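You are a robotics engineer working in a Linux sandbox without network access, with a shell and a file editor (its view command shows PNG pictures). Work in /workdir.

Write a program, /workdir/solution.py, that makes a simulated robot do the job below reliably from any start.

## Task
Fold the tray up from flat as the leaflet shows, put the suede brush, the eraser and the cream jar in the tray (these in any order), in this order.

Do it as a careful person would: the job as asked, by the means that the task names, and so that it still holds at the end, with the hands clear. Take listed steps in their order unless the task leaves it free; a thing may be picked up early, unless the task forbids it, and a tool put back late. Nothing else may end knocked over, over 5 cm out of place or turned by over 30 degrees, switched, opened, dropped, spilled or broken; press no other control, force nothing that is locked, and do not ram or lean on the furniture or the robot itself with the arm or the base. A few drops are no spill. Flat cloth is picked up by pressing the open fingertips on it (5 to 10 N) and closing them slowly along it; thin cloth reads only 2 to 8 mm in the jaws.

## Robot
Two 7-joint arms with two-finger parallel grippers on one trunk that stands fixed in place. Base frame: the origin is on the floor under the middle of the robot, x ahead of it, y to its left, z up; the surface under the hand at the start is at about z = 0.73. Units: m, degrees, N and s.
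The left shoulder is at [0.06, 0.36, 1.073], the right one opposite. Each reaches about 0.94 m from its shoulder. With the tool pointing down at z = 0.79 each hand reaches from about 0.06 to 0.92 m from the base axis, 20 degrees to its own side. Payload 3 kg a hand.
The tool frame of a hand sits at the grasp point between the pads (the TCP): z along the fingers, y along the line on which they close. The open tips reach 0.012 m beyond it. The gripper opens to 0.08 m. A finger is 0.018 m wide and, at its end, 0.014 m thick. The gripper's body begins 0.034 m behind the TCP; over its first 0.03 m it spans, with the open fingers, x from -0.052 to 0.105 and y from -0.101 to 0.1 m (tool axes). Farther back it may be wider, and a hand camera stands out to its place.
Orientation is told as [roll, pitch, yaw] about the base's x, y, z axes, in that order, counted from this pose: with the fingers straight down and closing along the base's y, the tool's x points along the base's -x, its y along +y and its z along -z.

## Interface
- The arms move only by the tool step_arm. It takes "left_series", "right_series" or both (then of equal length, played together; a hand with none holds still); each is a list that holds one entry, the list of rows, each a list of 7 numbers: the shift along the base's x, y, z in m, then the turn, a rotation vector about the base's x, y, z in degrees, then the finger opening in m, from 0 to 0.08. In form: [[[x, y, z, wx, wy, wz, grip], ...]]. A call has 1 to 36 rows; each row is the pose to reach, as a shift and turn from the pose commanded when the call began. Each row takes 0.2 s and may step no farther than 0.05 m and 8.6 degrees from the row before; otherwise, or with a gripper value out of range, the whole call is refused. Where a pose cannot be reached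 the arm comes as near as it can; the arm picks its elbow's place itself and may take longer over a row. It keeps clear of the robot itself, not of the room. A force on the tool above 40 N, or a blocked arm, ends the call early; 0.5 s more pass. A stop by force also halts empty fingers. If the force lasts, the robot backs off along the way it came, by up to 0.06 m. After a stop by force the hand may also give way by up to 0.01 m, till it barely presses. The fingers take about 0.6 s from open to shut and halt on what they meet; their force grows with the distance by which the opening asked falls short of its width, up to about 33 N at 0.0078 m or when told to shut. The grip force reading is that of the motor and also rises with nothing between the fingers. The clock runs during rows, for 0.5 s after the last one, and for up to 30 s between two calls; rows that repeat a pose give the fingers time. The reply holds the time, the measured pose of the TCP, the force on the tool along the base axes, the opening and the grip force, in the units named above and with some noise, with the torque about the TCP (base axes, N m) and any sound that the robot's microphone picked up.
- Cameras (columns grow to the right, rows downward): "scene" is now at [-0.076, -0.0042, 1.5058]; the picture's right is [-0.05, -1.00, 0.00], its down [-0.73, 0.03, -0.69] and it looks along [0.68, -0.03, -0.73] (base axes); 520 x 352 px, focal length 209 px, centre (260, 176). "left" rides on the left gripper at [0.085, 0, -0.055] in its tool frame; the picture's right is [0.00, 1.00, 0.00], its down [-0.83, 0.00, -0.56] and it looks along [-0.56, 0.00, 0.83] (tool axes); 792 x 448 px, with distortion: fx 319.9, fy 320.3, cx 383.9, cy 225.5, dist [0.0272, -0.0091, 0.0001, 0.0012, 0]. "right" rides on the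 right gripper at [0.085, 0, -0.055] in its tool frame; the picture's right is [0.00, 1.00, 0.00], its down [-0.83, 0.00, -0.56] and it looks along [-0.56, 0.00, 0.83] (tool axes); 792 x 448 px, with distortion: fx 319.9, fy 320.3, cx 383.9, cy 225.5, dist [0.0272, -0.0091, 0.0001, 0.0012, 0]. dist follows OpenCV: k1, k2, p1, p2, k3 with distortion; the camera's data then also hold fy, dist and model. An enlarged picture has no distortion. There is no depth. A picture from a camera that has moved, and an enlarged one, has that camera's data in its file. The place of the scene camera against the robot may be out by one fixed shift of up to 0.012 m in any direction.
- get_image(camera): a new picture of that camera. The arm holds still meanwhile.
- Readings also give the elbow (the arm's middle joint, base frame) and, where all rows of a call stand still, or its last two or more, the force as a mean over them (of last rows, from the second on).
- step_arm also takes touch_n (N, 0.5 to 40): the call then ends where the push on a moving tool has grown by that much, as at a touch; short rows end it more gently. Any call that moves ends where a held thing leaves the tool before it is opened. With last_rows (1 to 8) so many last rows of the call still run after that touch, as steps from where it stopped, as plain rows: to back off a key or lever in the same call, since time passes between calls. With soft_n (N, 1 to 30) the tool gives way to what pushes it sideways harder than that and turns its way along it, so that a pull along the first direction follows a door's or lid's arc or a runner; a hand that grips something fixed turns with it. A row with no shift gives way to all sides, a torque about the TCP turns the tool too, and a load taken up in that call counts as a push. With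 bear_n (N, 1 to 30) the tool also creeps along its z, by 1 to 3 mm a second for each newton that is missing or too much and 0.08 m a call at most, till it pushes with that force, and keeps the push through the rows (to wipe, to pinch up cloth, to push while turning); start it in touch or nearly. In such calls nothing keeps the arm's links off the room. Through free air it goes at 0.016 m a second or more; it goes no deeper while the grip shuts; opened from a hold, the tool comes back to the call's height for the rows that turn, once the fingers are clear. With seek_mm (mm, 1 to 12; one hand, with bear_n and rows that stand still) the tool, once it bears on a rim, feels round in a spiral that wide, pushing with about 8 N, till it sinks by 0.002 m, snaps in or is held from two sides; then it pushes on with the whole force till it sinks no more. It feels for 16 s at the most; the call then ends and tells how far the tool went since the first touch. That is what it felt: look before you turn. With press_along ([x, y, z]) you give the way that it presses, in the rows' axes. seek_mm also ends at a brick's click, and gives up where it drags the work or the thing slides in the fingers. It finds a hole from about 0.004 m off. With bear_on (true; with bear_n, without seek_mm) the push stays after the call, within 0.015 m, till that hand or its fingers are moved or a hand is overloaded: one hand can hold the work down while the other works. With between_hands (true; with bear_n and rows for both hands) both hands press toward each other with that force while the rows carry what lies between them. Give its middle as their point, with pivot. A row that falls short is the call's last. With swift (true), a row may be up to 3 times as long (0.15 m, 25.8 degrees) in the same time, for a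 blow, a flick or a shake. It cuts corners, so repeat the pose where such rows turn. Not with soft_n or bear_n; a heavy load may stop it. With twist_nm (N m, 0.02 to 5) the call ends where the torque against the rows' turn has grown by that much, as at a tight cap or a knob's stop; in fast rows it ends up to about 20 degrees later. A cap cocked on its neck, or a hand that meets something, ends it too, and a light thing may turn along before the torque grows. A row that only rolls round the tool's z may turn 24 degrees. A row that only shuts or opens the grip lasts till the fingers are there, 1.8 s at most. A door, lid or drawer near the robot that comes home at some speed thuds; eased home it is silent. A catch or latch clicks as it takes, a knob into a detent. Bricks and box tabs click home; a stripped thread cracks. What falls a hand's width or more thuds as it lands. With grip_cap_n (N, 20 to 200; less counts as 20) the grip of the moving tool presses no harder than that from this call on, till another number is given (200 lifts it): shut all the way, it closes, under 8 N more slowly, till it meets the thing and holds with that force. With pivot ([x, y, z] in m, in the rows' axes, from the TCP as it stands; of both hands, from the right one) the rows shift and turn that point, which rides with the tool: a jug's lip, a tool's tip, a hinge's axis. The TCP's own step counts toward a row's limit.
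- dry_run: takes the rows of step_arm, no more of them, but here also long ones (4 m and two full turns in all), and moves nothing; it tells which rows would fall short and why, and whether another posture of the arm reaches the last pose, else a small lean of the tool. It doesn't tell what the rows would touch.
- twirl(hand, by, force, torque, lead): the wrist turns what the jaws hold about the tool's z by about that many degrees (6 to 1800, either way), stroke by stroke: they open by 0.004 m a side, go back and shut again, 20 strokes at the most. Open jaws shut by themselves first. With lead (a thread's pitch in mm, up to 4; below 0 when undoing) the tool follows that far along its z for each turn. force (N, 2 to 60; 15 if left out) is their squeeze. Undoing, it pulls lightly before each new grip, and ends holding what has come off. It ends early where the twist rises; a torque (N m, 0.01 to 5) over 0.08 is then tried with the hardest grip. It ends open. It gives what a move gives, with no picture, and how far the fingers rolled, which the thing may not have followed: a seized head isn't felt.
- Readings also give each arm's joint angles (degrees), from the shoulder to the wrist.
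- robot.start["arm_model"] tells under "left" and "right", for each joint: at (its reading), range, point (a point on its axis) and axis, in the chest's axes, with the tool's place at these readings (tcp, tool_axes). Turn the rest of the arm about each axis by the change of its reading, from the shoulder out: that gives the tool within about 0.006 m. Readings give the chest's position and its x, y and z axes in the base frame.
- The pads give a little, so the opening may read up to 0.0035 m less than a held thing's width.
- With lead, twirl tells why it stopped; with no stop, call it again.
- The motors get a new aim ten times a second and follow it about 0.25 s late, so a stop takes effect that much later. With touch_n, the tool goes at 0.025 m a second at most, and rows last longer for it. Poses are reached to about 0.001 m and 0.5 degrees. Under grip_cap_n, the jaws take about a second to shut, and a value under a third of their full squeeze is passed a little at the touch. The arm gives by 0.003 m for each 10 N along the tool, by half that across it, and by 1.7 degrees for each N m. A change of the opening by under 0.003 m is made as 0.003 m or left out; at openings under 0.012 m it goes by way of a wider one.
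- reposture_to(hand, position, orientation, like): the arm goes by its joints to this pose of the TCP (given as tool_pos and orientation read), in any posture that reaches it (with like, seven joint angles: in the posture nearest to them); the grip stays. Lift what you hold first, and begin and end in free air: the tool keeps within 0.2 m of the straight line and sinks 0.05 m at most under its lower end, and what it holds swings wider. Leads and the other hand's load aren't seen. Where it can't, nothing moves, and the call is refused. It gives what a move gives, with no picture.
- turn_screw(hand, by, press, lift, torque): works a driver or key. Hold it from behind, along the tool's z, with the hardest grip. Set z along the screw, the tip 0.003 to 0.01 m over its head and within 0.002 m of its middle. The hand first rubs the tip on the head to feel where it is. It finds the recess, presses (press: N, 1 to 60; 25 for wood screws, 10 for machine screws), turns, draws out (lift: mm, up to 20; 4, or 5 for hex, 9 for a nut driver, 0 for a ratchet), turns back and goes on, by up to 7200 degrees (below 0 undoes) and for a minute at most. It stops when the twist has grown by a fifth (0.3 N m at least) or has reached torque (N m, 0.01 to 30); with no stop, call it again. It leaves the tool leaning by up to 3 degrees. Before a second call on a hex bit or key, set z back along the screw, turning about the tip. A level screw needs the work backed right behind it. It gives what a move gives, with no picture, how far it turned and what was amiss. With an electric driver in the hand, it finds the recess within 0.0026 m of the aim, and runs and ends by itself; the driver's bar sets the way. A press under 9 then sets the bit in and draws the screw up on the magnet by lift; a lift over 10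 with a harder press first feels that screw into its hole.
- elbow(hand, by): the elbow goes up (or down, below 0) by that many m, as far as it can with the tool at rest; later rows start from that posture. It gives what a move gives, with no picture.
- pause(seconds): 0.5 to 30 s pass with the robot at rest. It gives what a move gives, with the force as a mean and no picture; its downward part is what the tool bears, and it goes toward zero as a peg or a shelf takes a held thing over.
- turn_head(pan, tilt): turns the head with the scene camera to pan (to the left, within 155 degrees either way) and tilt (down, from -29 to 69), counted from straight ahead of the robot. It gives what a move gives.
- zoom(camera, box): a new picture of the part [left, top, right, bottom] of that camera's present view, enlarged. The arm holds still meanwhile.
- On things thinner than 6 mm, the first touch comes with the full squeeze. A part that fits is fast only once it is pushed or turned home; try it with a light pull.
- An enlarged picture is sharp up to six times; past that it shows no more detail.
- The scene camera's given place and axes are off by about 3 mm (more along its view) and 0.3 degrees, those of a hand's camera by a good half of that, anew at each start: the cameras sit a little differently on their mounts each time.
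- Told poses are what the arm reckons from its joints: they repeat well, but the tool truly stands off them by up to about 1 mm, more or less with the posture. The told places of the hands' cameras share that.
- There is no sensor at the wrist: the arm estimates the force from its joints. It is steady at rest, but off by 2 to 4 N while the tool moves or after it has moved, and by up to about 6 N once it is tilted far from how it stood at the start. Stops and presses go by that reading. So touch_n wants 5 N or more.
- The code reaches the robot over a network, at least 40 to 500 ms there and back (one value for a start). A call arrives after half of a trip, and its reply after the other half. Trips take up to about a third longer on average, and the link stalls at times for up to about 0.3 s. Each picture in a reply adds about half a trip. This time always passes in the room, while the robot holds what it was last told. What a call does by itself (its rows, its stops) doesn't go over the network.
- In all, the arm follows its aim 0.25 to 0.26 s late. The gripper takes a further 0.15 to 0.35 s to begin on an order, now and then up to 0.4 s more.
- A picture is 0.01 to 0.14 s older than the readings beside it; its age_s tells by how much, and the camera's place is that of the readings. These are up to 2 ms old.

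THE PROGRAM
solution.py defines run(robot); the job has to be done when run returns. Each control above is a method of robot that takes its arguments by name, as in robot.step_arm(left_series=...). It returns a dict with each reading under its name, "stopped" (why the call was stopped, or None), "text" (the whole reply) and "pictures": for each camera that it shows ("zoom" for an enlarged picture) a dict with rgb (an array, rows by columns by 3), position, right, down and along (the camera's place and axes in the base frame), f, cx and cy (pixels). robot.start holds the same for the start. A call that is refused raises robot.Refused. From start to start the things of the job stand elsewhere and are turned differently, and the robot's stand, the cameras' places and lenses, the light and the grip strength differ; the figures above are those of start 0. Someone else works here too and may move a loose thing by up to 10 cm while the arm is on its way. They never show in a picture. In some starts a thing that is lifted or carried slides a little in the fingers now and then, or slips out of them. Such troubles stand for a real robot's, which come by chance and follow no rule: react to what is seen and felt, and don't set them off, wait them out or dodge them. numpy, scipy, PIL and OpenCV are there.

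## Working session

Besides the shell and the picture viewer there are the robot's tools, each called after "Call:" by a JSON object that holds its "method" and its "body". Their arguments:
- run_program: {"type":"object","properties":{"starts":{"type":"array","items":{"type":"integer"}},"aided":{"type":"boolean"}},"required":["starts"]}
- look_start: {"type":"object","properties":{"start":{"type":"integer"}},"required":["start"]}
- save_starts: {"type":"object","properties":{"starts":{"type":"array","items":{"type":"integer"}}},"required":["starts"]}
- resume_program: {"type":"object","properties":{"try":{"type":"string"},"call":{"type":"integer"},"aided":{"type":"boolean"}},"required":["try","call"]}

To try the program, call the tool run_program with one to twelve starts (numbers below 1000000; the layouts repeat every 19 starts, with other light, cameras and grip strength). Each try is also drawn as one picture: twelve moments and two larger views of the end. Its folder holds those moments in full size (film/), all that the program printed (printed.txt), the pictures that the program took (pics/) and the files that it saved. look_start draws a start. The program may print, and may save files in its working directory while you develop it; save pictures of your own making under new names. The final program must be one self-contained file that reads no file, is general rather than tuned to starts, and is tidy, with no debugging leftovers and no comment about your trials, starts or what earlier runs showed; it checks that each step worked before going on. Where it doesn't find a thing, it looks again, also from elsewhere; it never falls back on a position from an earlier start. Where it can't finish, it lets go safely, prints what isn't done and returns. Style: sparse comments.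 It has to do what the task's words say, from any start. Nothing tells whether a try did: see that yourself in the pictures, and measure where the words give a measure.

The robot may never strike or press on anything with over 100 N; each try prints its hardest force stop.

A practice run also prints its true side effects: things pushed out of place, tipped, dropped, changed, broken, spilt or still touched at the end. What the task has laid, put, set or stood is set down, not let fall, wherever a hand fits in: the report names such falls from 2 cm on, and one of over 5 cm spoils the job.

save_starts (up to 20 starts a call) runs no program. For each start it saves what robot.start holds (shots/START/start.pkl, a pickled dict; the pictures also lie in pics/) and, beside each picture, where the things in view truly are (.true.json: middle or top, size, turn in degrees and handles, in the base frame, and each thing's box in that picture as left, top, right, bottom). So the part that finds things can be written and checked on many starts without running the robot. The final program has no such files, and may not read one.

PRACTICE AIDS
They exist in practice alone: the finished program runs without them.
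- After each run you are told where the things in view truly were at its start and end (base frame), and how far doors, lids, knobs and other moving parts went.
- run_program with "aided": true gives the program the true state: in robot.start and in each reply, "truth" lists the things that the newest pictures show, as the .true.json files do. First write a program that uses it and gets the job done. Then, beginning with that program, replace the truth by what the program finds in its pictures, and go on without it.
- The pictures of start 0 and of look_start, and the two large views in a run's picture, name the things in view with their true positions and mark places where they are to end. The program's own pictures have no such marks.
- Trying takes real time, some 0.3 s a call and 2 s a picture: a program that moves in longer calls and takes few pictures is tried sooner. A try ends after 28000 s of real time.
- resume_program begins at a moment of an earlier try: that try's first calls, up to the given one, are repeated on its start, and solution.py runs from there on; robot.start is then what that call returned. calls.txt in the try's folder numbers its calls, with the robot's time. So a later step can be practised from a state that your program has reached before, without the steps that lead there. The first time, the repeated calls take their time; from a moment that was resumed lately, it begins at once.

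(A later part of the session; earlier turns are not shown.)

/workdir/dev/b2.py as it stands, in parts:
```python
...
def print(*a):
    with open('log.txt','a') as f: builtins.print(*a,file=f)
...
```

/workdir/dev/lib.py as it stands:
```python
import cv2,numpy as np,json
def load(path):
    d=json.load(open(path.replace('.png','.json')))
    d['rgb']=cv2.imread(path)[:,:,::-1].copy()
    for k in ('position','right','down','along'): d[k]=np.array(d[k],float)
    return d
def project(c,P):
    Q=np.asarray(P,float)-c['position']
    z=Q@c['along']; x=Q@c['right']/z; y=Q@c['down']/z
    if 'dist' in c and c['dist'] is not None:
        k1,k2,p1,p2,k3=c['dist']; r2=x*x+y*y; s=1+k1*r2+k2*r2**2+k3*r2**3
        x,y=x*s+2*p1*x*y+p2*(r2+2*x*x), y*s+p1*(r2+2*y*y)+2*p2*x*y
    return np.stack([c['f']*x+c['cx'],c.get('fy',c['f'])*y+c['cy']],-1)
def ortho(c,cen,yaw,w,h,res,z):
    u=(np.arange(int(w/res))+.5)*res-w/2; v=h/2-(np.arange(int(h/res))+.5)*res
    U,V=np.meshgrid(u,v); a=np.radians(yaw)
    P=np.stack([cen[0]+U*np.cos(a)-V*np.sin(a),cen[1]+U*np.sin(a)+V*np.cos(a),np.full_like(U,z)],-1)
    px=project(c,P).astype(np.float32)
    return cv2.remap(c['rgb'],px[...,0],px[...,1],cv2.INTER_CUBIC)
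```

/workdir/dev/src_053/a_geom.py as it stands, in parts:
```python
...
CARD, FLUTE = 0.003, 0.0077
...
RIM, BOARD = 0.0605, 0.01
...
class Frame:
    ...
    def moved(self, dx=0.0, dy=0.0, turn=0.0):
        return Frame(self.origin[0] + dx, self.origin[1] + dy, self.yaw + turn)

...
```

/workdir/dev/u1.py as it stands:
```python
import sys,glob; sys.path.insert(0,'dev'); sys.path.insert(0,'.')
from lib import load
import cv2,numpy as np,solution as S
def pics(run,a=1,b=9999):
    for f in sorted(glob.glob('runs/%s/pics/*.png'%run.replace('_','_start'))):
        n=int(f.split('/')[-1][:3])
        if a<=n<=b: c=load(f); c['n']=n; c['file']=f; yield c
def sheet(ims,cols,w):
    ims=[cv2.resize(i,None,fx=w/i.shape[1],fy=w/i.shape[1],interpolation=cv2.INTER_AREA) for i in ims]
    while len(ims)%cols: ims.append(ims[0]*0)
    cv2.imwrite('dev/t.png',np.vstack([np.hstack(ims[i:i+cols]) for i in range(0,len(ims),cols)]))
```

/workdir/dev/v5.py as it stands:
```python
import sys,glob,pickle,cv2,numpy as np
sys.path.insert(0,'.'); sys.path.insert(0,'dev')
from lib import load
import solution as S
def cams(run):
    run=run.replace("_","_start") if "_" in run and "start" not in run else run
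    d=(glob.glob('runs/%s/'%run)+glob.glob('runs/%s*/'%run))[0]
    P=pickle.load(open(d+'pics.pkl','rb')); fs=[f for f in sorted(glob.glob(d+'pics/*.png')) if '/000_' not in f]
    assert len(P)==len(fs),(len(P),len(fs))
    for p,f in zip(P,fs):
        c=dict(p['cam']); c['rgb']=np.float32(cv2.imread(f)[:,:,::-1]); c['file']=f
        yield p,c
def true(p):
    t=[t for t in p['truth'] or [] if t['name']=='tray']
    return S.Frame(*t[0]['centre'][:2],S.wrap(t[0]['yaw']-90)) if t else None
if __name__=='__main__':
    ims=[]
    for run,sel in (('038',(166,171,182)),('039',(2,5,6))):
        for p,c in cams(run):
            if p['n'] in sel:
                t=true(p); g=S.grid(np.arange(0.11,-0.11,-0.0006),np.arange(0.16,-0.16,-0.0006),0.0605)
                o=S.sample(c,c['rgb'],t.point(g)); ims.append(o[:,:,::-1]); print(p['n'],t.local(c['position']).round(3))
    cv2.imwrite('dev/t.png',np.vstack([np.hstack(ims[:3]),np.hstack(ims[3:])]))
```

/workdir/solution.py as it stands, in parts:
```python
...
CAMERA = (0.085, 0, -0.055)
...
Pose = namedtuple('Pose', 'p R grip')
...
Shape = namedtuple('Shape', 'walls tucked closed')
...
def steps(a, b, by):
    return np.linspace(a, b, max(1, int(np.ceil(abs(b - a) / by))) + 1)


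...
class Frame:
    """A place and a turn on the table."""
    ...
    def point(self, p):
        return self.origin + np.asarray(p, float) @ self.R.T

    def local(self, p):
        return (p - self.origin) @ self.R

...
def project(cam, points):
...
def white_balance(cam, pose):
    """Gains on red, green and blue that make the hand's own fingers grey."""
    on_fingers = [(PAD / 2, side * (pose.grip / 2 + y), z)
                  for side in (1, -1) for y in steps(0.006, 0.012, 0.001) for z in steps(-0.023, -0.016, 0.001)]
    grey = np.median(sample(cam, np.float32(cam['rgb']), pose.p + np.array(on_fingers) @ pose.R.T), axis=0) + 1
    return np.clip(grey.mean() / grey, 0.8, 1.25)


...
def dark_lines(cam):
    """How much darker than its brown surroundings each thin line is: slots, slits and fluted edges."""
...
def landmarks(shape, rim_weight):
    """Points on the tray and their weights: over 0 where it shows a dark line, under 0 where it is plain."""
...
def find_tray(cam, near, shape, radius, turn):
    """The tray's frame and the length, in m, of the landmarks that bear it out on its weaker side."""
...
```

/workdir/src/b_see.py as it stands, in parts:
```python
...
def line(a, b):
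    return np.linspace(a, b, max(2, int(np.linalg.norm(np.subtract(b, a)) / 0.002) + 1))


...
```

```bash
cd /workdir && for s in 1019 2016 2028; do echo $s; grep -E "find r0.(03|12)|calib|== " runs/057_start$s/log.txt | sed 's/|.*//' | awk '/calib/{f=1} f' | grep -v -E "survey|prepare" | sed 's/find //; s/([^)]*) q/q/' | tr -s ' ' | tr '\n' ';' | sed 's/==/\n==/g' | head -12 | cut -c1-330; echo; done
```

```text
1019
 calib right [ 2. -4.7 0. ]; #53 r0.03 q0.117 err [ 2 -2] 0.4 ; #55 r0.03 q0.161 err [ 0 -4] 0.5 ; calib left [0.8 2.8 0. ];#55 t=92 
== long_wall (1,); #58 r0.12 q0.145 err [-1 -2] 0.4 ; #83 r0.12 q0.080 err [0 0] -0.2 ;#83 t=155 
== long_wall (-1,); #86 r0.12 q0.046 err [-2 1] -0.1 ; #108 r0.12 q0.048 err [-1 1] 0.3 ;#108 t=216 
== ears (1,); #111 r0.12 q0.081 err [ 0 -1] -0.1 ; #118 r0.12 q0.078 err [-1 0] -0.2 ; #132 r0.12 q0.076 err [ 0 -1] -0.3 ;#132 t=278 
== ears (-1,); #138 r0.12 q0.051 err [-3 2] 0.1 ; #143 r0.12 q0.046 err [5 1] 0.3 ; #157 r0.12 q0.045 err [5 2] 0.6 ;#157 t=343 
== end_wall (-1,); #160 r0.12 q0.048 err [5 2] 0.3 ; #171 r0.12 q0.052 err [5 1] -0.1 ;#196 t=419 
== end_wall (1,); #201 r0.12 q0.124 err [-1 -1] 0.4 ; #206 r0.12 q0.151 err [-1 -1] 0.8 ; #217 r0.12 q0.124 err [1 0] 0.1 ;#237 t=503 
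== fetch_tray ();#241 t=511 
== put ('suede brush',);#241 t=511 
== check (); #243 r0.12 q0.094 err [ 0 -1] 0.7 ;#243 t=514 
== fetch_tray (); #258 r0.12 q0.136 err [ 0 -2] 0.3 ;#264 t=556 
== check (); #267 r0.12 q0.096 err [ 0 -1] 0.7 ;#267 t=561 

2016
 calib right [ 0.1 -0.5 0. ]; #41 r0.03 q0.091 err [0 0] 0.1 ; #43 r0.03 q0.104 err [1 1] 0.1 ; calib left [ 0.4 -1.5 0. ];#43 t=83 
== long_wall (1,); #46 r0.12 q0.110 err [1 0] 0.2 ; #73 r0.12 q0.075 err [ 0 -1] -0.4 ;#73 t=151 
== long_wall (-1,); #76 r0.12 q0.085 err [ 0 -1] -0.5 ; #99 r0.12 q0.079 err [-1 -1] -0.7 ;#99 t=216 
== ears (1,); #102 r0.12 q0.079 err [ 1 -1] -0.4 ; #109 r0.12 q0.066 err [1 0] 0.3 ; #123 r0.12 q0.075 err [0 0] 0.1 ;#123 t=283 
== ears (-1,); #128 r0.12 q0.085 err [ 0 -1] -0.2 ; #133 r0.12 q0.066 err [ 0 -2] -1.0 ; #147 r0.12 q0.037 err [ 0 -3] -0.1 ;#147 t=348 
== end_wall (-1,); #152 r0.12 q0.055 err [-5 -2] -2.1 ; #163 r0.12 q0.047 err [-5 -2] -2.1 ;#182 t=426 
== end_wall (1,); #189 r0.12 q0.141 err [ 1 -1] 0.2 ; #194 r0.12 q0.130 err [1 0] 0.5 ; #205 r0.12 q0.120 err [0 0] 0.1 ;#225 t=518 
== fetch_tray ();#227 t=522 
== put ('suede brush',);#227 t=522 
== check (); #229 r0.12 q0.131 err [ 0 -1] -0.1 ;#229 t=525 
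== fetch_tray (); #244 r0.12 q0.155 err [ 1 -1] 0.1 ;#250 t=578 
== check (); #253 r0.12 q0.123 err [ 0 -1] -0.2 ;#253 t=582 

2028
 calib right [-0.2 1.8 0. ]; #41 r0.03 q0.035 err [ 6 -2] 0.3 ; #43 r0.03 q0.073 err [ 2 -7] -0.4 ; #53 r0.12 q0.042 err [ 4 -9] 0.2 ; #55 r0.03 q0.105 err [0 0] 0.1 ; #57 r0.03 q0.143 err [0 1] 0.3 ; calib right [-0.3 1.4 0. ]; #59 r0.03 q0.034 err [ 6 -3] 0.3 ; #61 r0.03 q0.071 err [ 1 -7] -0.4 ; #73 r0.12 q0.076 err [ 2 -9] -
== long_wall (1,); #84 r0.12 q0.071 err [ 1 -5] -0.3 ; #110 r0.12 q0.043 err [-1 -4] 0.2 ;#110 t=214 
== long_wall (-1,); #113 r0.12 q0.088 err [0 0] -0.1 ; #136 r0.12 q0.083 err [0 0] -0.3 ;#136 t=280 
== ears (1,); #139 r0.12 q0.049 err [ 3 -4] -0.7 ; #146 r0.12 q0.047 err [ 3 -3] -0.2 ; #160 r0.12 q0.050 err [ 4 -3] -0.2 ;#160 t=347 
== ears (-1,); #165 r0.12 q0.091 err [1 0] -0.2 ; #172 r0.12 q0.062 err [1 0] -0.1 ; #186 r0.12 q0.047 err [ 0 -1] 0.0 ;#186 t=417 
== end_wall (-1,); #191 r0.12 q0.059 err [ 0 -1] -0.9 ; #202 r0.12 q0.063 err [ 0 -1] -0.9 ;#225 t=501 
== end_wall (1,); #232 r0.12 q0.073 err [3 4] -0.2 ; #237 r0.12 q0.125 err [5 3] -1.3 ; #248 r0.12 q0.111 err [5 4] -2.4 ;#270 t=596 
== fetch_tray ();#274 t=605 
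== put ('suede brush',);#274 t=605 
== check (); #276 r0.12 q0.175 err [1 1] 0.1 ;#276 t=609 
== fetch_tray ();#292 t=641 
== check (); #295 r0.12 q0.155 err [1 1] 0.1 ;#295 t=646 
```

Call:
{"method": "resume_program", "body": {"try": "057_start2031", "call": 1, "aided": true}}

```text
start 2031: the program ran to its end; ended at 725 s after 292 calls; force stops 0; side effects: none; picture: runs/059_start2031/film.png
truly, at the start (base frame, m): tray middle [0.691, 0.164, 0.731], turned -90.0 degrees; suede brush middle [0.709, -0.263, 0.755], turned -113.0 degrees; tray inside top [0.695, 0.164, 0.733], turned -90.0 degrees; eraser middle [0.781, -0.299, 0.75], turned -124.0 degrees; cream jar middle [0.859, -0.337, 0.76], turned -117.0 degrees; tray left front ear middle [0.592, 0.306, 0.731], turned to 0.0 degrees (shut 90.0, open 0.0); tray left outer wall middle [0.692, 0.306, 0.731], turned to 0.0 degrees (shut 90.0, open 0.0); tray left wall top middle [0.692, 0.339, 0.731], turned to 0.0 degrees (shut 90.0, open 0.0); tray front wall middle [0.591, 0.164, 0.731], turned to 0.0 degrees (shut 90.0, open 0.0); tray left inner wall middle [0.692, 0.37, 0.731], turned to 0.0 degrees (shut 90.0, open 0.0); tray left back ear middle [0.791, 0.306, 0.731], turned to 0.0 degrees (shut 90.0, open 0.0); tray back wall middle [0.792, 0.164, 0.731], turned to 0.0 degrees (shut 90.0, open 0.0); tray right front ear middle [0.592, 0.022, 0.731], turned to 0.0 degrees (shut 90.0, open 0.0); tray right outer wall middle [0.691, 0.021, 0.731], turned to 0.0 degrees (shut 90.0, open 0.0); small black work board middle [0.776, -0.296, 0.735], turned -117.0 degrees; tray right wall top middle [0.691, -0.011, 0.731], turned to 0.0 degrees (shut 90.0, open 0.0)
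truly, at the end (base frame, m): tray middle [0.633, -0.001, 0.731], turned -100.0 degrees; suede brush middle [0.622, 0.032, 0.748], turned -99.0 degrees; tray inside top [0.637, -0.001, 0.733], turned -100.0 degrees; eraser middle [0.647, -0.057, 0.743], turned 171.0 degrees; cream jar middle [0.67, 0.036, 0.753], turned -126.0 degrees; tray right wall top middle [0.615, -0.109, 0.79], turned to 88.7 degrees (shut 90.0, open 0.0); tray back wall middle [0.704, -0.013, 0.761], turned to 89.4 degrees (shut 90.0, open 0.0); tray right inner wall middle [0.615, -0.106, 0.761], turned to 90.6 degrees (shut 90.0, open 0.0); tray right outer wall middle [0.614, -0.113, 0.761], turned to 89.5 degrees (shut 90.0, open 0.0); tray right back ear middle [0.654, -0.116, 0.76], turned to 89.6 degrees (shut 90.0, open 0.0); tray front wall middle [0.563, 0.011, 0.761], turned to 90.2 degrees (shut 90.0, open 0.0); tray right front ear middle [0.576, -0.103, 0.759], turned to 89.6 degrees (shut 90.0, open 0.0); tray left wall top middle [0.651, 0.108, 0.79], turned to 90.4 degrees (shut 90.0, open 0.0); tray left inner wall middle [0.651, 0.104, 0.761], turned to 88.9 degrees (shut 90.0, open 0.0); tray left back ear middle [0.69, 0.101, 0.76], turned to 89.6 degrees (shut 90.0, open 0.0); tray left outer wall middle [0.652, 0.111, 0.761], turned to 89.5 degrees (shut 90.0, open 0.0)
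truly, parts that move: tray left front ear turns from 90 (shut) to 0 (open) degrees: 0 at the start, -68 to 151.1 on the way, 89.6 at the end; tray left outer wall turns from 90 (shut) to 0 (open) degrees: 0 at the start, 0 to 90.4 on the way, 89.5 at the end; tray left wall top turns from 90 (shut) to 0 (open) degrees: 0 at the start, 0 to 98.7 on the way, 90.4 at the end; tray front wall turns from 90 (shut) to 0 (open) degrees: 0 at the start, -0.8 to 157.6 on the way, 90.2 at the end; tray left inner wall turns from 90 (shut) to 0 (open) degrees: 0 at the start, 0 to 99.7 on the way, 88.9 at the end; tray left back ear turns from 90 (shut) to 0 (open) degrees: 0 at the start, -72.4 to 149.6 on the way, 89.6 at the end; tray back wall turns from 90 (shut) to 0 (open) degrees: 0 at the start, 0 to 159 on the way, 89.4 at the end; tray right front ear turns from 90 (shut) to 0 (open) degrees: 0 at the start, -68 to 151.1 on the way, 89.6 at the end
```

```bash
cd /workdir && cat > dev/u10.py <<'E'
from v5 import *
from u1 import sheet
from solution import *
def balanced(run):
    gains={}
    for p,c in cams(run):
        hand='left' if 'left' in c['file'] else 'right'
        if hand not in gains:
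            R=np.column_stack([0.56*-c['along']-0.83*c['down'],c['right'],0.83*c['along']-0.56*c['down']])
            gains[hand]=white_balance(c,Pose(c['position']-R@CAMERA,R,0.08))
        c['rgb']=np.float32(c['rgb']*gains[hand]); c['hand']=hand
        yield p,c
if __name__=='__main__':
  ims=[]
  for run,n in (('057_2028',237),('057_2016',152),('057_1019',160)):
    for p,c in balanced(run):
        if p['n']!=n: continue
        t=true(p); shape=Shape(p['walls'],p['tucked'],p['closed'])
        f,e=find_tray(c,Frame(*p['near']),shape,p['radius'],p['turn']); print(t.local(f.origin),f.yaw-t.yaw,e,shape)
        marks,w=landmarks(shape,0.03)
        for base in (np.uint8(np.clip(c['rgb'][...,::-1]*1.5,0,255)),np.uint8(np.dstack([dark_lines(c)]*3)*255)):
            im=cv2.resize(base,None,fx=2,fy=2,interpolation=cv2.INTER_CUBIC)
            for fr,col in ((t,(0,255,0)),(f,(0,0,255))):
                for q in project(c,fr.point(marks[w>0]))[::2]: cv2.circle(im,(int(q[0]*2),int(q[1]*2)),1,col,-1)
            cx=int(project(c,t.point([[0,0,0.03]]))[0,0]*2); x0=np.clip(cx-480,0,1584-960)
            ims.append(im[:720,x0:x0+960])
  sheet(ims,2,800)
E
python3 dev/u10.py
```

```text
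[ 0.00792789 -0.00154807  0.        ] -1.6105207270783382 0.12284407648557161 Shape(walls={1: 90.0, -1: 90.0}, tucked={1, -1}, closed={-1})
[-0.00500256 -0.0016885   0.        ] -2.3438782947563084 0.05627247727717123 Shape(walls={1: 90.0, -1: 90.0}, tucked={1, -1}, closed=set())
[0.00314352 0.00327054 0.        ] 0.4693803373717458 0.04387093950777669 Shape(walls={1: 90.0, -1: 90.0}, tucked={1, -1}, closed=set())
```

View /workdir/dev/t.png

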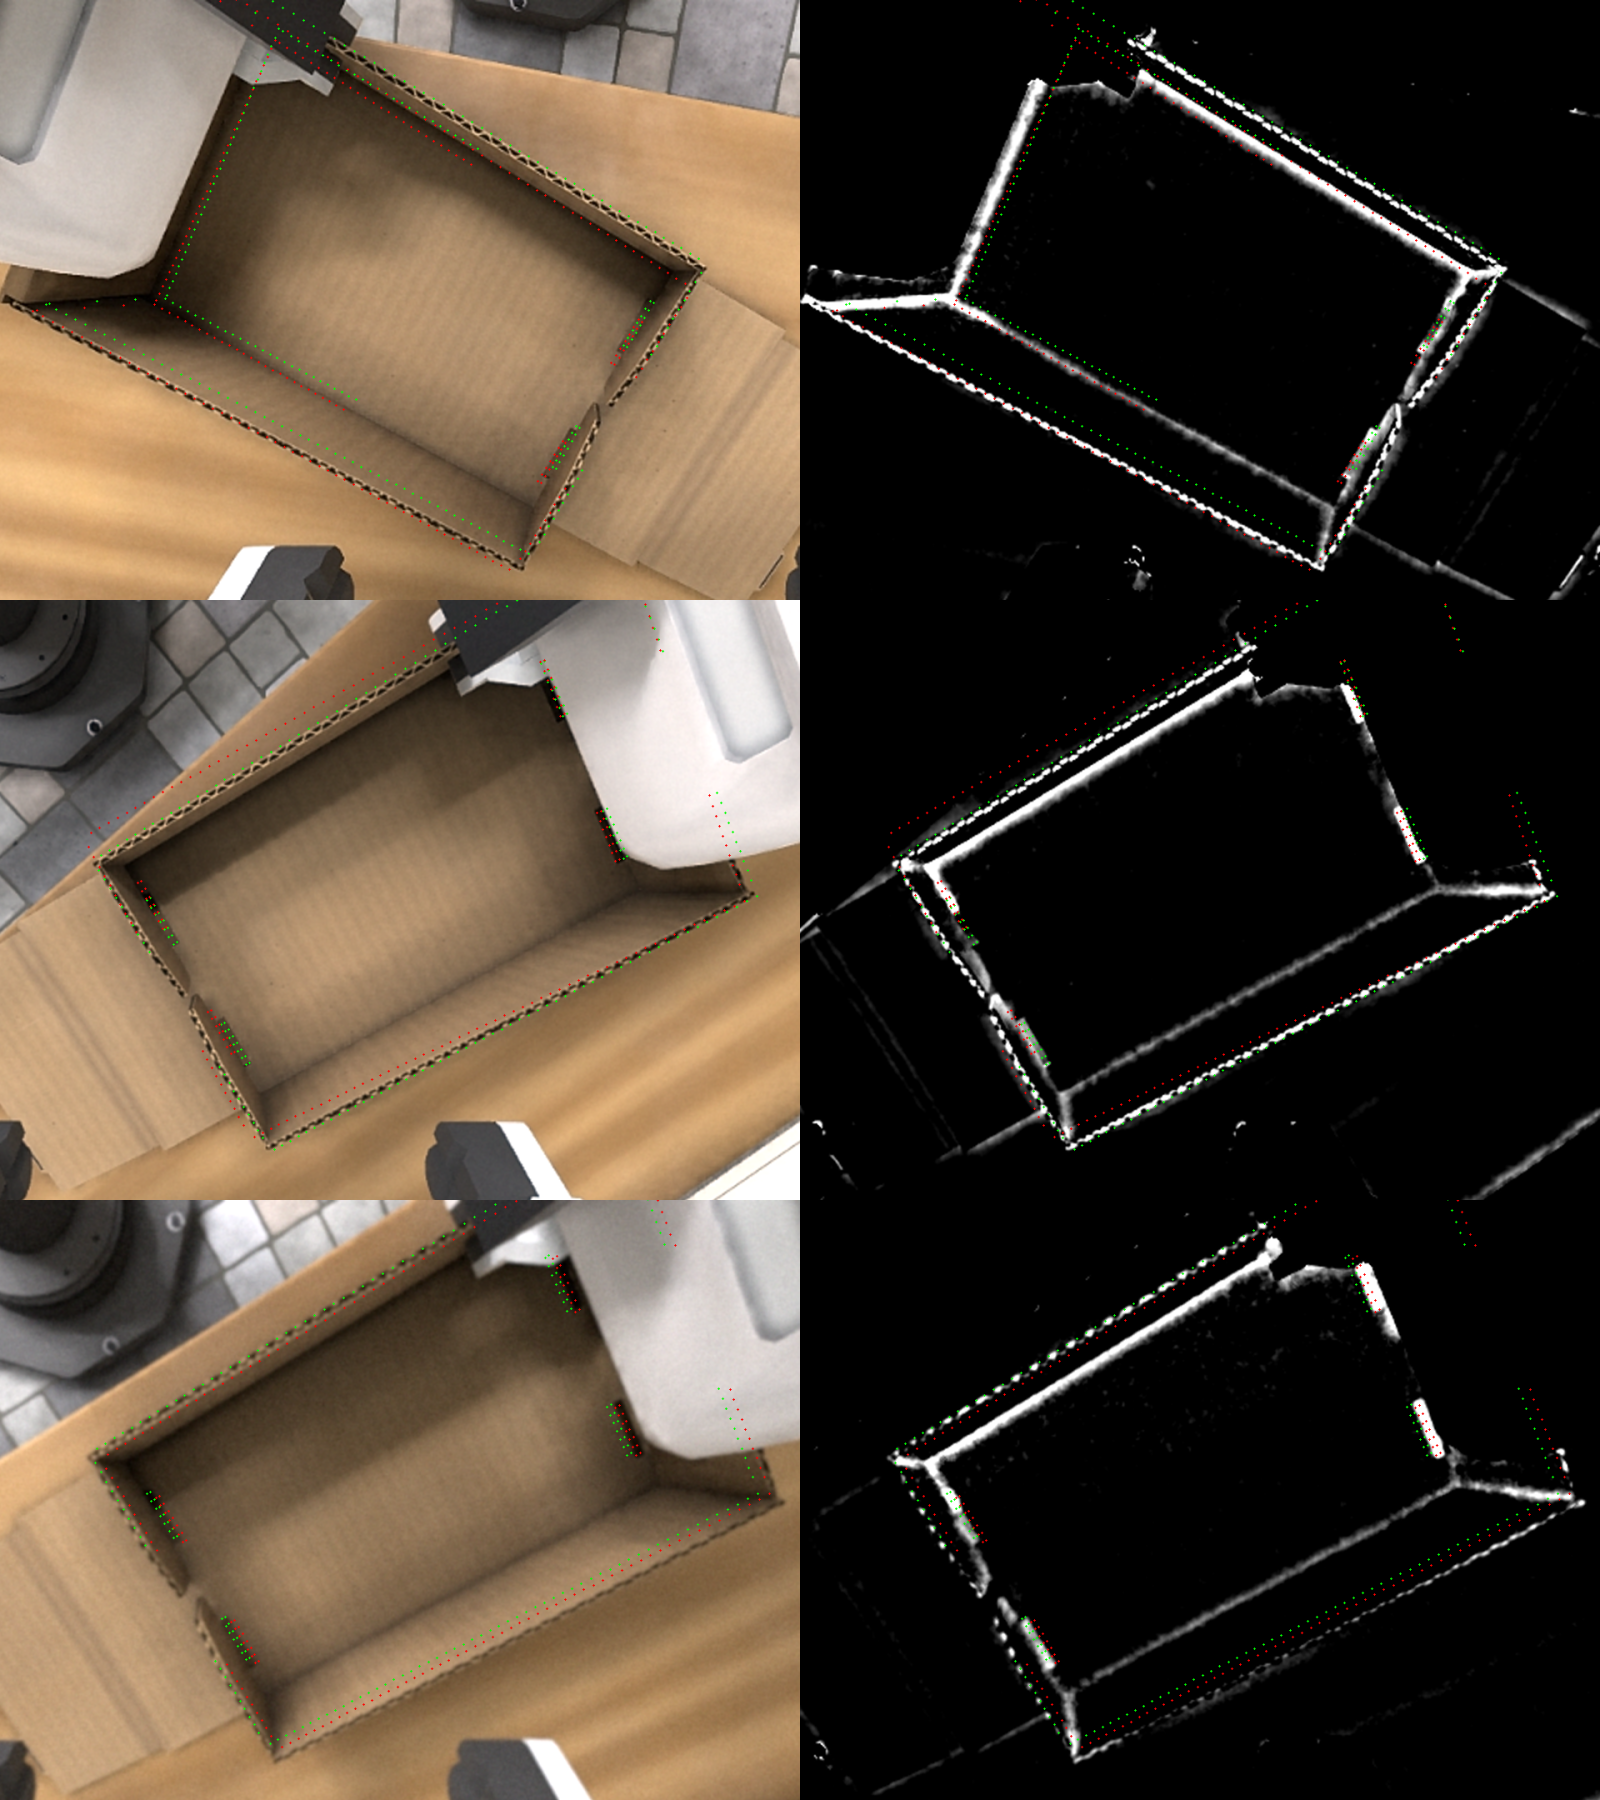

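```bash
cd /workdir && nproc && cat > dev/u11.py <<'E'
import os; os.environ['OMP_NUM_THREADS']='1'
from u10 import *
import solution as S
cv2.setNumThreads(1)
def axes(c): return np.column_stack([c['right'],c['down'],c['along']])
def nudged(c,by): return {**c,'position':c['position']+axes(c)@by}
def calib(pair,deep):
    best=None
    for d in (steps(-0.014,0.014,0.002) if deep else [0]):
        finds=[find_tray(nudged(c,[0,0,d]),Frame(*p['near']),Shape(p['walls'],p['tucked'],p['closed']),0.03,6) for p,c in pair]
        s=finds[0][1]+finds[1][1]
        if best is None or s>best[0]: best=(s,d,finds)
    s,d,((a,e1),(b,e2))=best
    e=np.linalg.solve((axes(pair[0][1])-axes(pair[1][1]))[:2,:2],(a.origin-b.origin)[:2])
    return np.array([*-e,d]),round(e1,3),round(e2,3)
def one(run):
    L=list(balanced(run)); out={}
    for hand in ('left','right'):
        P=[(p,c) for p,c in L if c['hand']==hand and p.get('radius')==0.03][-2:]
        if len(P)<2: return run,None
        out[hand]=[calib(P,0),calib(P,1),P[1][0]['n']]
    return run,out
if __name__=='__main__':
    from multiprocessing import Pool
    runs=[d[5:] for d in sorted(glob.glob('runs/057_*')+glob.glob('runs/050_*')+glob.glob('runs/047_*'))]
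    R=dict(Pool(os.cpu_count()).map(one,runs)); pickle.dump(R,open('dev/calib.pkl','wb'))
    for r,o in R.items():
        if o: print(r[4:],*[(h[0],np.round(v[0][0][:2]*1000).astype(int).tolist(),np.round(v[1][0]*1000).astype(int).tolist(),float(min(v[0][1:])),float(min(v[1][1:]))) for h,v in o.items()])
E
time python3 dev/u11.py
```

```text
2
start10 ('l', [1, 1], [0, 0, 4], 0.101, 0.125) ('r', [1, 0], [1, 0, 2], 0.097, 0.102)
start13 ('l', [1, 1], [0, 0, 6], 0.084, 0.133) ('r', [0, 1], [0, 1, 0], 0.115, 0.115)
start19 ('l', [4, 0], [3, -1, 4], 0.084, 0.124) ('r', [0, 1], [0, 2, 2], 0.149, 0.154)
start21 ('l', [0, 0], [-1, 0, 4], 0.075, 0.098) ('r', [1, 0], [1, 0, 0], 0.099, 0.099)
start22 ('l', [1, -1], [0, -1, 2], 0.116, 0.131) ('r', [-1, 0], [-1, 0, 2], 0.077, 0.09)
start24 ('l', [0, -1], [0, -1, -2], 0.067, 0.077) ('r', [-1, -2], [-1, -2, 0], 0.084, 0.084)
start30 ('l', [0, -1], [-1, -1, 2], 0.105, 0.103) ('r', [-1, 1], [-1, 1, 0], 0.11, 0.11)
start34 ('l', [-1, 1], [-2, 1, 2], 0.114, 0.128) ('r', [1, 1], [1, 1, 0], 0.109, 0.109)
start35 ('l', [2, 1], [3, 1, -2], 0.081, 0.085) ('r', [1, 1], [1, 1, 0], 0.083, 0.083)
start39 ('l', [0, 0], [-1, 0, 4], 0.073, 0.086) ('r', [0, -1], [0, -1, 0], 0.084, 0.084)
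start4 ('l', [0, 1], [0, 1, 2], 0.086, 0.091) ('r', [0, 3], [1, 3, 2], 0.086, 0.092)
start56 ('l', [0, 0], [-1, 0, 2], 0.127, 0.134) ('r', [-1, 1], [0, 2, 4], 0.11, 0.136)
start101 ('l', [1, 0], [1, 0, 0], 0.082, 0.082) ('r', [-1, -1], [-1, -1, 0], 0.085, 0.085)
start102 ('l', [2, -2], [2, -2, 0], 0.078, 0.078) ('r', [0, 1], [1, 1, 2], 0.072, 0.078)
start103 ('l', [-1, 1], [-1, 1, 0], 0.136, 0.136) ('r', [1, -1], [-1, 0, -4], 0.074, 0.106)
start104 ('l', [0, 1], [0, 1, 0], 0.128, 0.128) ('r', [-2, -1], [-1, -1, 2], 0.115, 0.121)
start105 ('l', [2, 0], [2, 0, 0], 0.119, 0.119) ('r', [2, -1], [2, -1, 0], 0.102, 0.102)
start106 ('l', [3, 3], [2, 3, 2], 0.077, 0.081) ('r', [0, 1], [1, 1, 2], 0.077, 0.076)
start13 ('l', [0, 1], [-1, 0, 6], 0.082, 0.134) ('r', [0, 1], [0, 1, 0], 0.117, 0.117)
start19 ('l', [4, 0], [3, -1, 4], 0.086, 0.124) ('r', [0, 2], [0, 2, 2], 0.148, 0.154)
start22 ('l', [1, -1], [0, -1, 2], 0.116, 0.131) ('r', [-1, 1], [0, 0, 4], 0.07, 0.086)
start35 ('l', [2, 1], [3, 1, -2], 0.082, 0.087) ('r', [1, 1], [1, 1, 0], 0.085, 0.085)
start4 ('l', [1, 0], [1, 0, 2], 0.088, 0.092) ('r', [1, 2], [1, 2, 2], 0.083, 0.091)
start56 ('l', [0, 0], [-1, 0, 2], 0.121, 0.129) ('r', [-1, 1], [0, 1, 4], 0.099, 0.132)
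start1007 ('l', [2, 1], [1, 1, 2], 0.128, 0.135) ('r', [3, 1], [3, 1, 0], 0.145, 0.145)
start1019 ('l', [3, -1], [2, -1, 2], 0.117, 0.123) ('r', [-5, -2], [-2, -1, 6], 0.064, 0.116)
start2016 ('l', [-2, 0], [-2, 0, 2], 0.091, 0.091) ('r', [-1, 0], [-1, 0, -2], 0.102, 0.109)
start2020 ('l', [-1, -2], [-1, -2, 0], 0.132, 0.132) ('r', [-1, 0], [-1, 0, 0], 0.089, 0.089)
start2021 ('l', [0, -2], [0, -2, 0], 0.138, 0.138) ('r', [-2, -1], [-2, -1, 0], 0.155, 0.155)
start2022 ('l', [-1, 1], [-1, 1, 0], 0.137, 0.137) ('r', [3, -1], [3, -1, 4], 0.098, 0.128)
start2023 ('l', [2, 2], [2, 2, 2], 0.115, 0.123) ('r', [0, 0], [0, 0, 0], 0.115, 0.115)
start2024 ('l', [0, 0], [-1, 0, 2], 0.125, 0.136) ('r', [-1, 0], [-1, 0, 0], 0.098, 0.098)
start2025 ('l', [-1, -1], [-1, -1, -2], 0.105, 0.11) ('r', [2, 1], [2, 1, 0], 0.13, 0.13)
start2028 ('l', [5, -1], [3, -1, 8], 0.04, 0.132) ('r', [2, 0], [1, 0, -2], 0.103, 0.107)
start2031 ('l', [1, 1], [1, 1, 0], 0.123, 0.123) ('r', [0, -1], [1, -1, 4], 0.115, 0.14)
start2046 ('l', [-1, 0], [-1, 0, 0], 0.133, 0.133) ('r', [0, 2], [0, 2, 0], 0.121, 0.121)
real	1m42.862s
user	2m57.905s
sys	0m5.481s
```

```bash
cd /workdir && cat > dev/u12.py <<'E'
from u11 import *
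C=pickle.load(open('dev/calib.pkl','rb'))
base=S.landmarks
def variant(k):
    def lm(shape,w):
        if k==1 and shape.tucked: w=0.8
        if k==2 and shape.tucked: w=0.4
        return base(shape,w)
    return lm
def one(run):
    out=[]
    for p,c in balanced(run):
        if p.get('radius') not in (0.12,0.016) or p['n']<=C[run]['left'][2]: continue
        t=true(p)
        if not t: continue
        shape=Shape(p['walls'],p['tucked'],p['closed'])
        for deep,k in ((0,0),(1,0),(1,1),(1,2)):
            if k and (not shape.tucked or shape.closed): out.append((*out[-1][:3],(deep,k),*out[-1][4:])); continue
            S.landmarks=variant(k)
            f,e=find_tray(nudged(c,C[run][c['hand']][deep][0]),t.moved(0.003,0.003,1),shape,0.012,3)
            out.append((run,p['n'],(p['radius'],len(p['tucked']),len(p['closed'])),(deep,k),*(t.local(f.origin)[:2]*1000),f.yaw-t.yaw,e))
    return out
if __name__=='__main__':
    from multiprocessing import Pool
    rows=sum(Pool(2).map(one,[r for r in C if C[r]]),[]); pickle.dump(rows,open('dev/err.pkl','wb'))
    for stage in sorted({r[2] for r in rows}):
        for v in sorted({r[3] for r in rows}):
            A=np.array([r[4:] for r in rows if r[2]==stage and r[3]==v])
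            print(stage,v,len(A),'mean',A[:,:3].mean(0).round(1),'sd',A[:,:3].std(0).round(2),'max',abs(A[:,:3]).max(0).round(1),'q',np.percentile(A[:,3],[0,5,50]).round(3))
E
time python3 dev/u12.py
```

```text
(0.016, 0, 0) (0, 0) 157 mean [ 0.1 -0.5 -0.1] sd [1.42 1.26 0.46] max [5.3 8.9 1.5] q [0.025 0.047 0.072]
(0.016, 0, 0) (1, 0) 157 mean [ 0.1 -0.3 -0.2] sd [0.94 1.06 0.39] max [2.7 3.1 1.4] q [0.053 0.054 0.073]
(0.016, 0, 0) (1, 1) 157 mean [ 0.1 -0.3 -0.2] sd [0.94 1.06 0.39] max [2.7 3.1 1.4] q [0.053 0.054 0.073]
(0.016, 0, 0) (1, 2) 157 mean [ 0.1 -0.3 -0.2] sd [0.94 1.06 0.39] max [2.7 3.1 1.4] q [0.053 0.054 0.073]
(0.12, 0, 0) (0, 0) 267 mean [ 0.1 -0.   0. ] sd [0.85 0.94 0.33] max [4.  4.3 0.8] q [0.043 0.054 0.082]
(0.12, 0, 0) (1, 0) 267 mean [0.1 0.2 0. ] sd [0.69 0.77 0.34] max [3.5 2.5 0.8] q [0.054 0.065 0.087]
(0.12, 0, 0) (1, 1) 267 mean [0.1 0.2 0. ] sd [0.69 0.77 0.34] max [3.5 2.5 0.8] q [0.054 0.065 0.087]
(0.12, 0, 0) (1, 2) 267 mean [0.1 0.2 0. ] sd [0.69 0.77 0.34] max [3.5 2.5 0.8] q [0.054 0.065 0.087]
(0.12, 1, 0) (0, 0) 102 mean [ 0.4 -0.4  0. ] sd [1.53 0.93 0.42] max [7.4 3.2 2.9] q [0.024 0.04  0.073]
(0.12, 1, 0) (1, 0) 102 mean [ 0.6 -0.7 -0. ] sd [1.38 0.91 0.43] max [6.3 3.2 2.9] q [0.024 0.042 0.075]
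(0.12, 1, 0) (1, 1) 102 mean [ 1.  -0.7  0.1] sd [1.92 0.99 0.37] max [10.1  3.6  1.6] q [0.05  0.065 0.126]
(0.12, 1, 0) (1, 2) 102 mean [ 0.7 -0.7  0. ] sd [1.05 0.99 0.31] max [4.3 3.6 1.5] q [0.045 0.063 0.1  ]
(0.12, 2, 0) (0, 0) 86 mean [ 0.6 -0.2 -0.3] sd [1.64 1.66 0.93] max [5.4 4.3 2.6] q [0.016 0.019 0.061]
(0.12, 2, 0) (1, 0) 86 mean [ 0.8 -0.4 -0.3] sd [1.19 1.73 0.84] max [4.2 4.3 2.6] q [0.016 0.019 0.063]
(0.12, 2, 0) (1, 1) 86 mean [ 0.8 -0.6  0.1] sd [1.68 1.38 0.41] max [10.   3.5  2. ] q [0.036 0.039 0.119]
(0.12, 2, 0) (1, 2) 86 mean [ 0.6 -0.6  0. ] sd [0.95 1.37 0.43] max [4.1 2.9 2. ] q [0.023 0.025 0.089]
(0.12, 2, 1) (0, 0) 96 mean [ 1.   0.8 -0.1] sd [1.26 0.89 0.51] max [5.6 3.8 2.4] q [0.075 0.108 0.162]
(0.12, 2, 1) (1, 0) 96 mean [0.7 0.6 0.1] sd [0.71 0.76 0.37] max [2.1 2.7 0.9] q [0.102 0.129 0.179]
(0.12, 2, 1) (1, 1) 96 mean [0.7 0.6 0.1] sd [0.71 0.76 0.37] max [2.1 2.7 0.9] q [0.102 0.129 0.179]
(0.12, 2, 1) (1, 2) 96 mean [0.7 0.6 0.1] sd [0.71 0.76 0.37] max [2.1 2.7 0.9] q [0.102 0.129 0.179]
(0.12, 2, 2) (0, 0) 156 mean [ 0.5  0.2 -0. ] sd [0.64 0.88 0.28] max [1.9 4.9 0.8] q [0.097 0.118 0.185]
(0.12, 2, 2) (1, 0) 156 mean [ 0.6  0.2 -0. ] sd [0.66 0.7  0.28] max [2.3 1.9 0.8] q [0.129 0.138 0.188]
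(0.12, 2, 2) (1, 1) 156 mean [ 0.6  0.2 -0. ] sd [0.66 0.7  0.28] max [2.3 1.9 0.8] q [0.129 0.138 0.188]
(0.12, 2, 2) (1, 2) 156 mean [ 0.6  0.2 -0. ] sd [0.66 0.7  0.28] max [2.3 1.9 0.8] q [0.129 0.138 0.188]
real	1m53.911s
user	3m24.853s
sys	0m2.255s
```

```bash
cd /workdir && python3 - <<'E'
import pickle,numpy as np
rows=pickle.load(open('dev/err.pkl','rb'))
for r in rows:
    if r[3]==(1,2) and r[2][1]>0 and r[2][2]==0 and (abs(r[4])>2.4 or abs(r[5])>2.2 or abs(r[6])>1 or r[7]<0.035): print(r[0],r[1],r[2],np.round(r[4:7],1),round(r[7],3))
print()
for r in rows:
    if r[3]==(1,1) and r[2][1]>0 and r[2][2]==0 and abs(r[4])>4: print(r[0],r[1],r[2],np.round(r[4:7],1),round(r[7],3))
E
```

```text
047_start10 145 (0.12, 1, 0) [ 3.2 -3.  -0.3] 0.045
047_start10 148 (0.12, 2, 0) [ 4.1 -2.3 -0.8] 0.059
047_start13 179 (0.12, 1, 0) [ 3.  1. -0.] 0.056
047_start22 145 (0.12, 1, 0) [ 2.1 -0.2  1.5] 0.053
047_start22 148 (0.12, 2, 0) [1.6 0.4 2. ] 0.083
047_start24 132 (0.12, 1, 0) [-0.5 -3.6  0.5] 0.079
050_start102 152 (0.12, 1, 0) [ 2.5 -0.  -0.4] 0.109
050_start106 164 (0.12, 1, 0) [ 0.6 -3.   0.3] 0.076
050_start106 167 (0.12, 2, 0) [ 0.4 -2.7  0.1] 0.076
050_start35 152 (0.12, 1, 0) [1.3 3.3 0. ] 0.063
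050_start35 161 (0.12, 2, 0) [2.  2.2 1.7] 0.071
050_start35 191 (0.12, 2, 0) [ 0.3  2.7 -0.3] 0.023
050_start35 197 (0.12, 2, 0) [ 0.5  2.4 -0.5] 0.026
050_start35 201 (0.12, 2, 0) [ 0.6  2.1 -0.5] 0.025
050_start35 207 (0.12, 2, 0) [ 0.3  2.7 -0.3] 0.025
050_start35 211 (0.12, 2, 0) [ 0.6  2.5 -0.6] 0.026
050_start35 215 (0.12, 2, 0) [ 0.5  2.5 -0.4] 0.025
050_start35 221 (0.12, 2, 0) [ 0.4  2.3 -0.4] 0.026
050_start35 225 (0.12, 2, 0) [ 0.1  2.3 -0.3] 0.024
050_start35 229 (0.12, 2, 0) [ 0.4  2.5 -0.4] 0.024
050_start4 147 (0.12, 1, 0) [ 3.4 -1.2  0.5] 0.048
057_start2020 146 (0.12, 1, 0) [ 1.  -2.3  0. ] 0.064
057_start2028 172 (0.12, 1, 0) [4.3 0.2 0.2] 0.064
057_start2031 145 (0.12, 1, 0) [ 1.7 -2.4 -0.3] 0.103
057_start2031 159 (0.12, 1, 0) [ 2.2 -3.   0.5] 0.083
057_start2031 162 (0.12, 2, 0) [ 1.6 -2.9  0.5] 0.086
057_start2031 285 (0.12, 2, 0) [ 1.8 -2.3  0.2] 0.09
057_start2031 341 (0.12, 2, 0) [ 2.4 -1.1  0.1] 0.065

047_start10 148 (0.12, 2, 0) [ 4.1 -2.3 -0.9] 0.06
047_start30 163 (0.12, 1, 0) [ 4.3 -0.2  0.7] 0.077
050_start106 164 (0.12, 1, 0) [ 9.3 -3.2  0.4] 0.054
057_start1019 143 (0.12, 1, 0) [ 9.1 -1.  -0.1] 0.065
057_start1019 157 (0.12, 1, 0) [10.1 -1.4  0.3] 0.067
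057_start1019 160 (0.12, 2, 0) [10.  -1.2  0.2] 0.072
057_start1019 171 (0.12, 2, 0) [ 9.6 -1.7  0.5] 0.08
057_start2028 165 (0.12, 1, 0) [5.  0.3 0.1] 0.077
057_start2028 172 (0.12, 1, 0) [4.3 0.1 0.2] 0.065
```

```bash
cd /workdir && cat > dev/u13.py <<'E'
from u11 import *
C=pickle.load(open('dev/calib.pkl','rb'))
base=S.landmarks
def variant(rw,foot,corner,earfoot):
    def lm(shape,w):
        P,W=base(shape,rw if shape.tucked else w); P=[P];W=[W]
        for sx in (1,-1):
            for sy in shape.tucked-shape.closed:
                def mark(weight, x0, x1, y0, y1, z=CARD):
                    if weight: l=line((sx * x0, sy * y0, z), (sx * x1, sy * y1, z)); P.append(l); W.append(np.full(len(l),weight))
                x,y=0.070,0.1085
                for inward, weight in ((0, 0.6), (0.008, -0.4)):
                    mark(weight*foot, x - inward, x - inward, 0.001, y - inward)
                    mark(weight*earfoot, 0.001, x - inward, y - inward, y - inward)
                for z in (0.02,0.04,RIM): mark(corner, x - 0.001, x, y, y + 0.001, z)
        return np.vstack(P),np.concatenate(W)
    return lm
V=[(0.4,0,0,0),(0.4,1,0,0),(0.4,1,2,0),(0.8,1,2,0),(0.8,1,2,1),(0.03,1,2,0)]
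def one(run):
    out=[]
    for p,c in balanced(run):
        if p.get('radius')!=0.12 or not p['tucked'] or len(p['closed'])==2: continue
        t=true(p)
        if not t: continue
        shape=Shape(p['walls'],p['tucked'],p['closed'])
        for v in V:
            S.landmarks=variant(*v)
            f,e=find_tray(nudged(c,C[run][c['hand']][1][0]),t.moved(0.003,0.003,1),shape,0.02,3)
            out.append((run,p['n'],(len(p['tucked']),len(p['closed'])),v,*(t.local(f.origin)[:2]*1000),f.yaw-t.yaw,e))
    return out
if __name__=='__main__':
    from multiprocessing import Pool
    rows=sum(Pool(2).map(one,[r for r in C if C[r] and r!='050_start35']),[]); pickle.dump(rows,open('dev/err.pkl','wb'))
    for stage in sorted({r[2] for r in rows}):
        for v in V:
            A=np.array([r[4:] for r in rows if r[2]==stage and r[3]==v])
            print(stage,v,len(A),'mean',A[:,:3].mean(0).round(1),'sd',A[:,:3].std(0).round(2),'max',abs(A[:,:3]).max(0).round(1),'q',np.percentile(A[:,3],[0,5,50]).round(3))
E
time python3 dev/u13.py
```

```text
(1, 0) (0.4, 0, 0, 0) 99 mean [ 0.7 -0.7  0. ] sd [1.06 0.92 0.31] max [4.3 3.6 1.5] q [0.045 0.063 0.101]
(1, 0) (0.4, 1, 0, 0) 99 mean [ 0.7 -0.7 -0. ] sd [0.83 0.89 0.36] max [2.7 3.5 1.8] q [0.058 0.081 0.127]
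(1, 0) (0.4, 1, 2, 0) 99 mean [ 0.7 -0.7 -0. ] sd [0.85 0.88 0.3 ] max [2.7 3.4 0.8] q [0.061 0.088 0.13 ]
(1, 0) (0.8, 1, 2, 0) 99 mean [ 0.7 -0.8  0.1] sd [0.95 0.88 0.36] max [3.5 3.4 1.7] q [0.099 0.111 0.156]
(1, 0) (0.8, 1, 2, 1) 99 mean [ 0.7 -1.   0.1] sd [0.99 0.95 0.33] max [3.6 3.4 0.9] q [0.096 0.122 0.167]
(1, 0) (0.03, 1, 2, 0) 99 mean [ 0.7 -0.7 -0.1] sd [1.41 0.92 0.53] max [6.3 3.8 3. ] q [0.041 0.058 0.103]
(2, 0) (0.4, 0, 0, 0) 76 mean [ 0.6 -1.   0.1] sd [0.99 0.86 0.39] max [4.1 2.9 2. ] q [0.059 0.073 0.091]
(2, 0) (0.4, 1, 0, 0) 76 mean [ 1.  -1.   0.2] sd [1.01 0.9  0.39] max [3.3 3.1 1.8] q [0.065 0.09  0.159]
(2, 0) (0.4, 1, 2, 0) 76 mean [ 1.  -0.9  0.2] sd [0.9  0.86 0.29] max [2.7 2.7 0.7] q [0.075 0.099 0.175]
(2, 0) (0.8, 1, 2, 0) 76 mean [ 0.9 -0.9  0.2] sd [0.92 0.86 0.29] max [2.7 2.6 0.8] q [0.106 0.139 0.197]
(2, 0) (0.8, 1, 2, 1) 76 mean [ 0.8 -1.1  0.2] sd [0.89 0.86 0.3 ] max [2.6 3.  0.7] q [0.133 0.173 0.22 ]
(2, 0) (0.03, 1, 2, 0) 76 mean [ 1.2 -0.8  0.1] sd [1.32 0.94 0.34] max [3.6 2.6 1.2] q [0.041 0.086 0.148]
(2, 1) (0.4, 0, 0, 0) 96 mean [0.7 0.6 0.1] sd [0.71 0.76 0.37] max [2.1 2.7 0.9] q [0.102 0.129 0.179]
(2, 1) (0.4, 1, 0, 0) 96 mean [ 0.9  0.6 -0.1] sd [0.72 0.75 0.36] max [2.3 2.7 0.8] q [0.144 0.167 0.22 ]
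(2, 1) (0.4, 1, 2, 0) 96 mean [ 0.9  0.5 -0. ] sd [0.71 0.74 0.35] max [2.3 2.7 0.7] q [0.153 0.178 0.237]
(2, 1) (0.8, 1, 2, 0) 96 mean [ 0.9  0.5 -0. ] sd [0.71 0.74 0.35] max [2.3 2.7 0.7] q [0.153 0.178 0.237]
(2, 1) (0.8, 1, 2, 1) 96 mean [ 0.9  0.3 -0. ] sd [0.72 0.76 0.34] max [2.4 2.5 0.7] q [0.176 0.192 0.262]
(2, 1) (0.03, 1, 2, 0) 96 mean [ 0.9  0.5 -0. ] sd [0.71 0.74 0.35] max [2.3 2.7 0.7] q [0.153 0.178 0.237]
real	1m52.027s
user	3m14.961s
sys	0m2.667s
```

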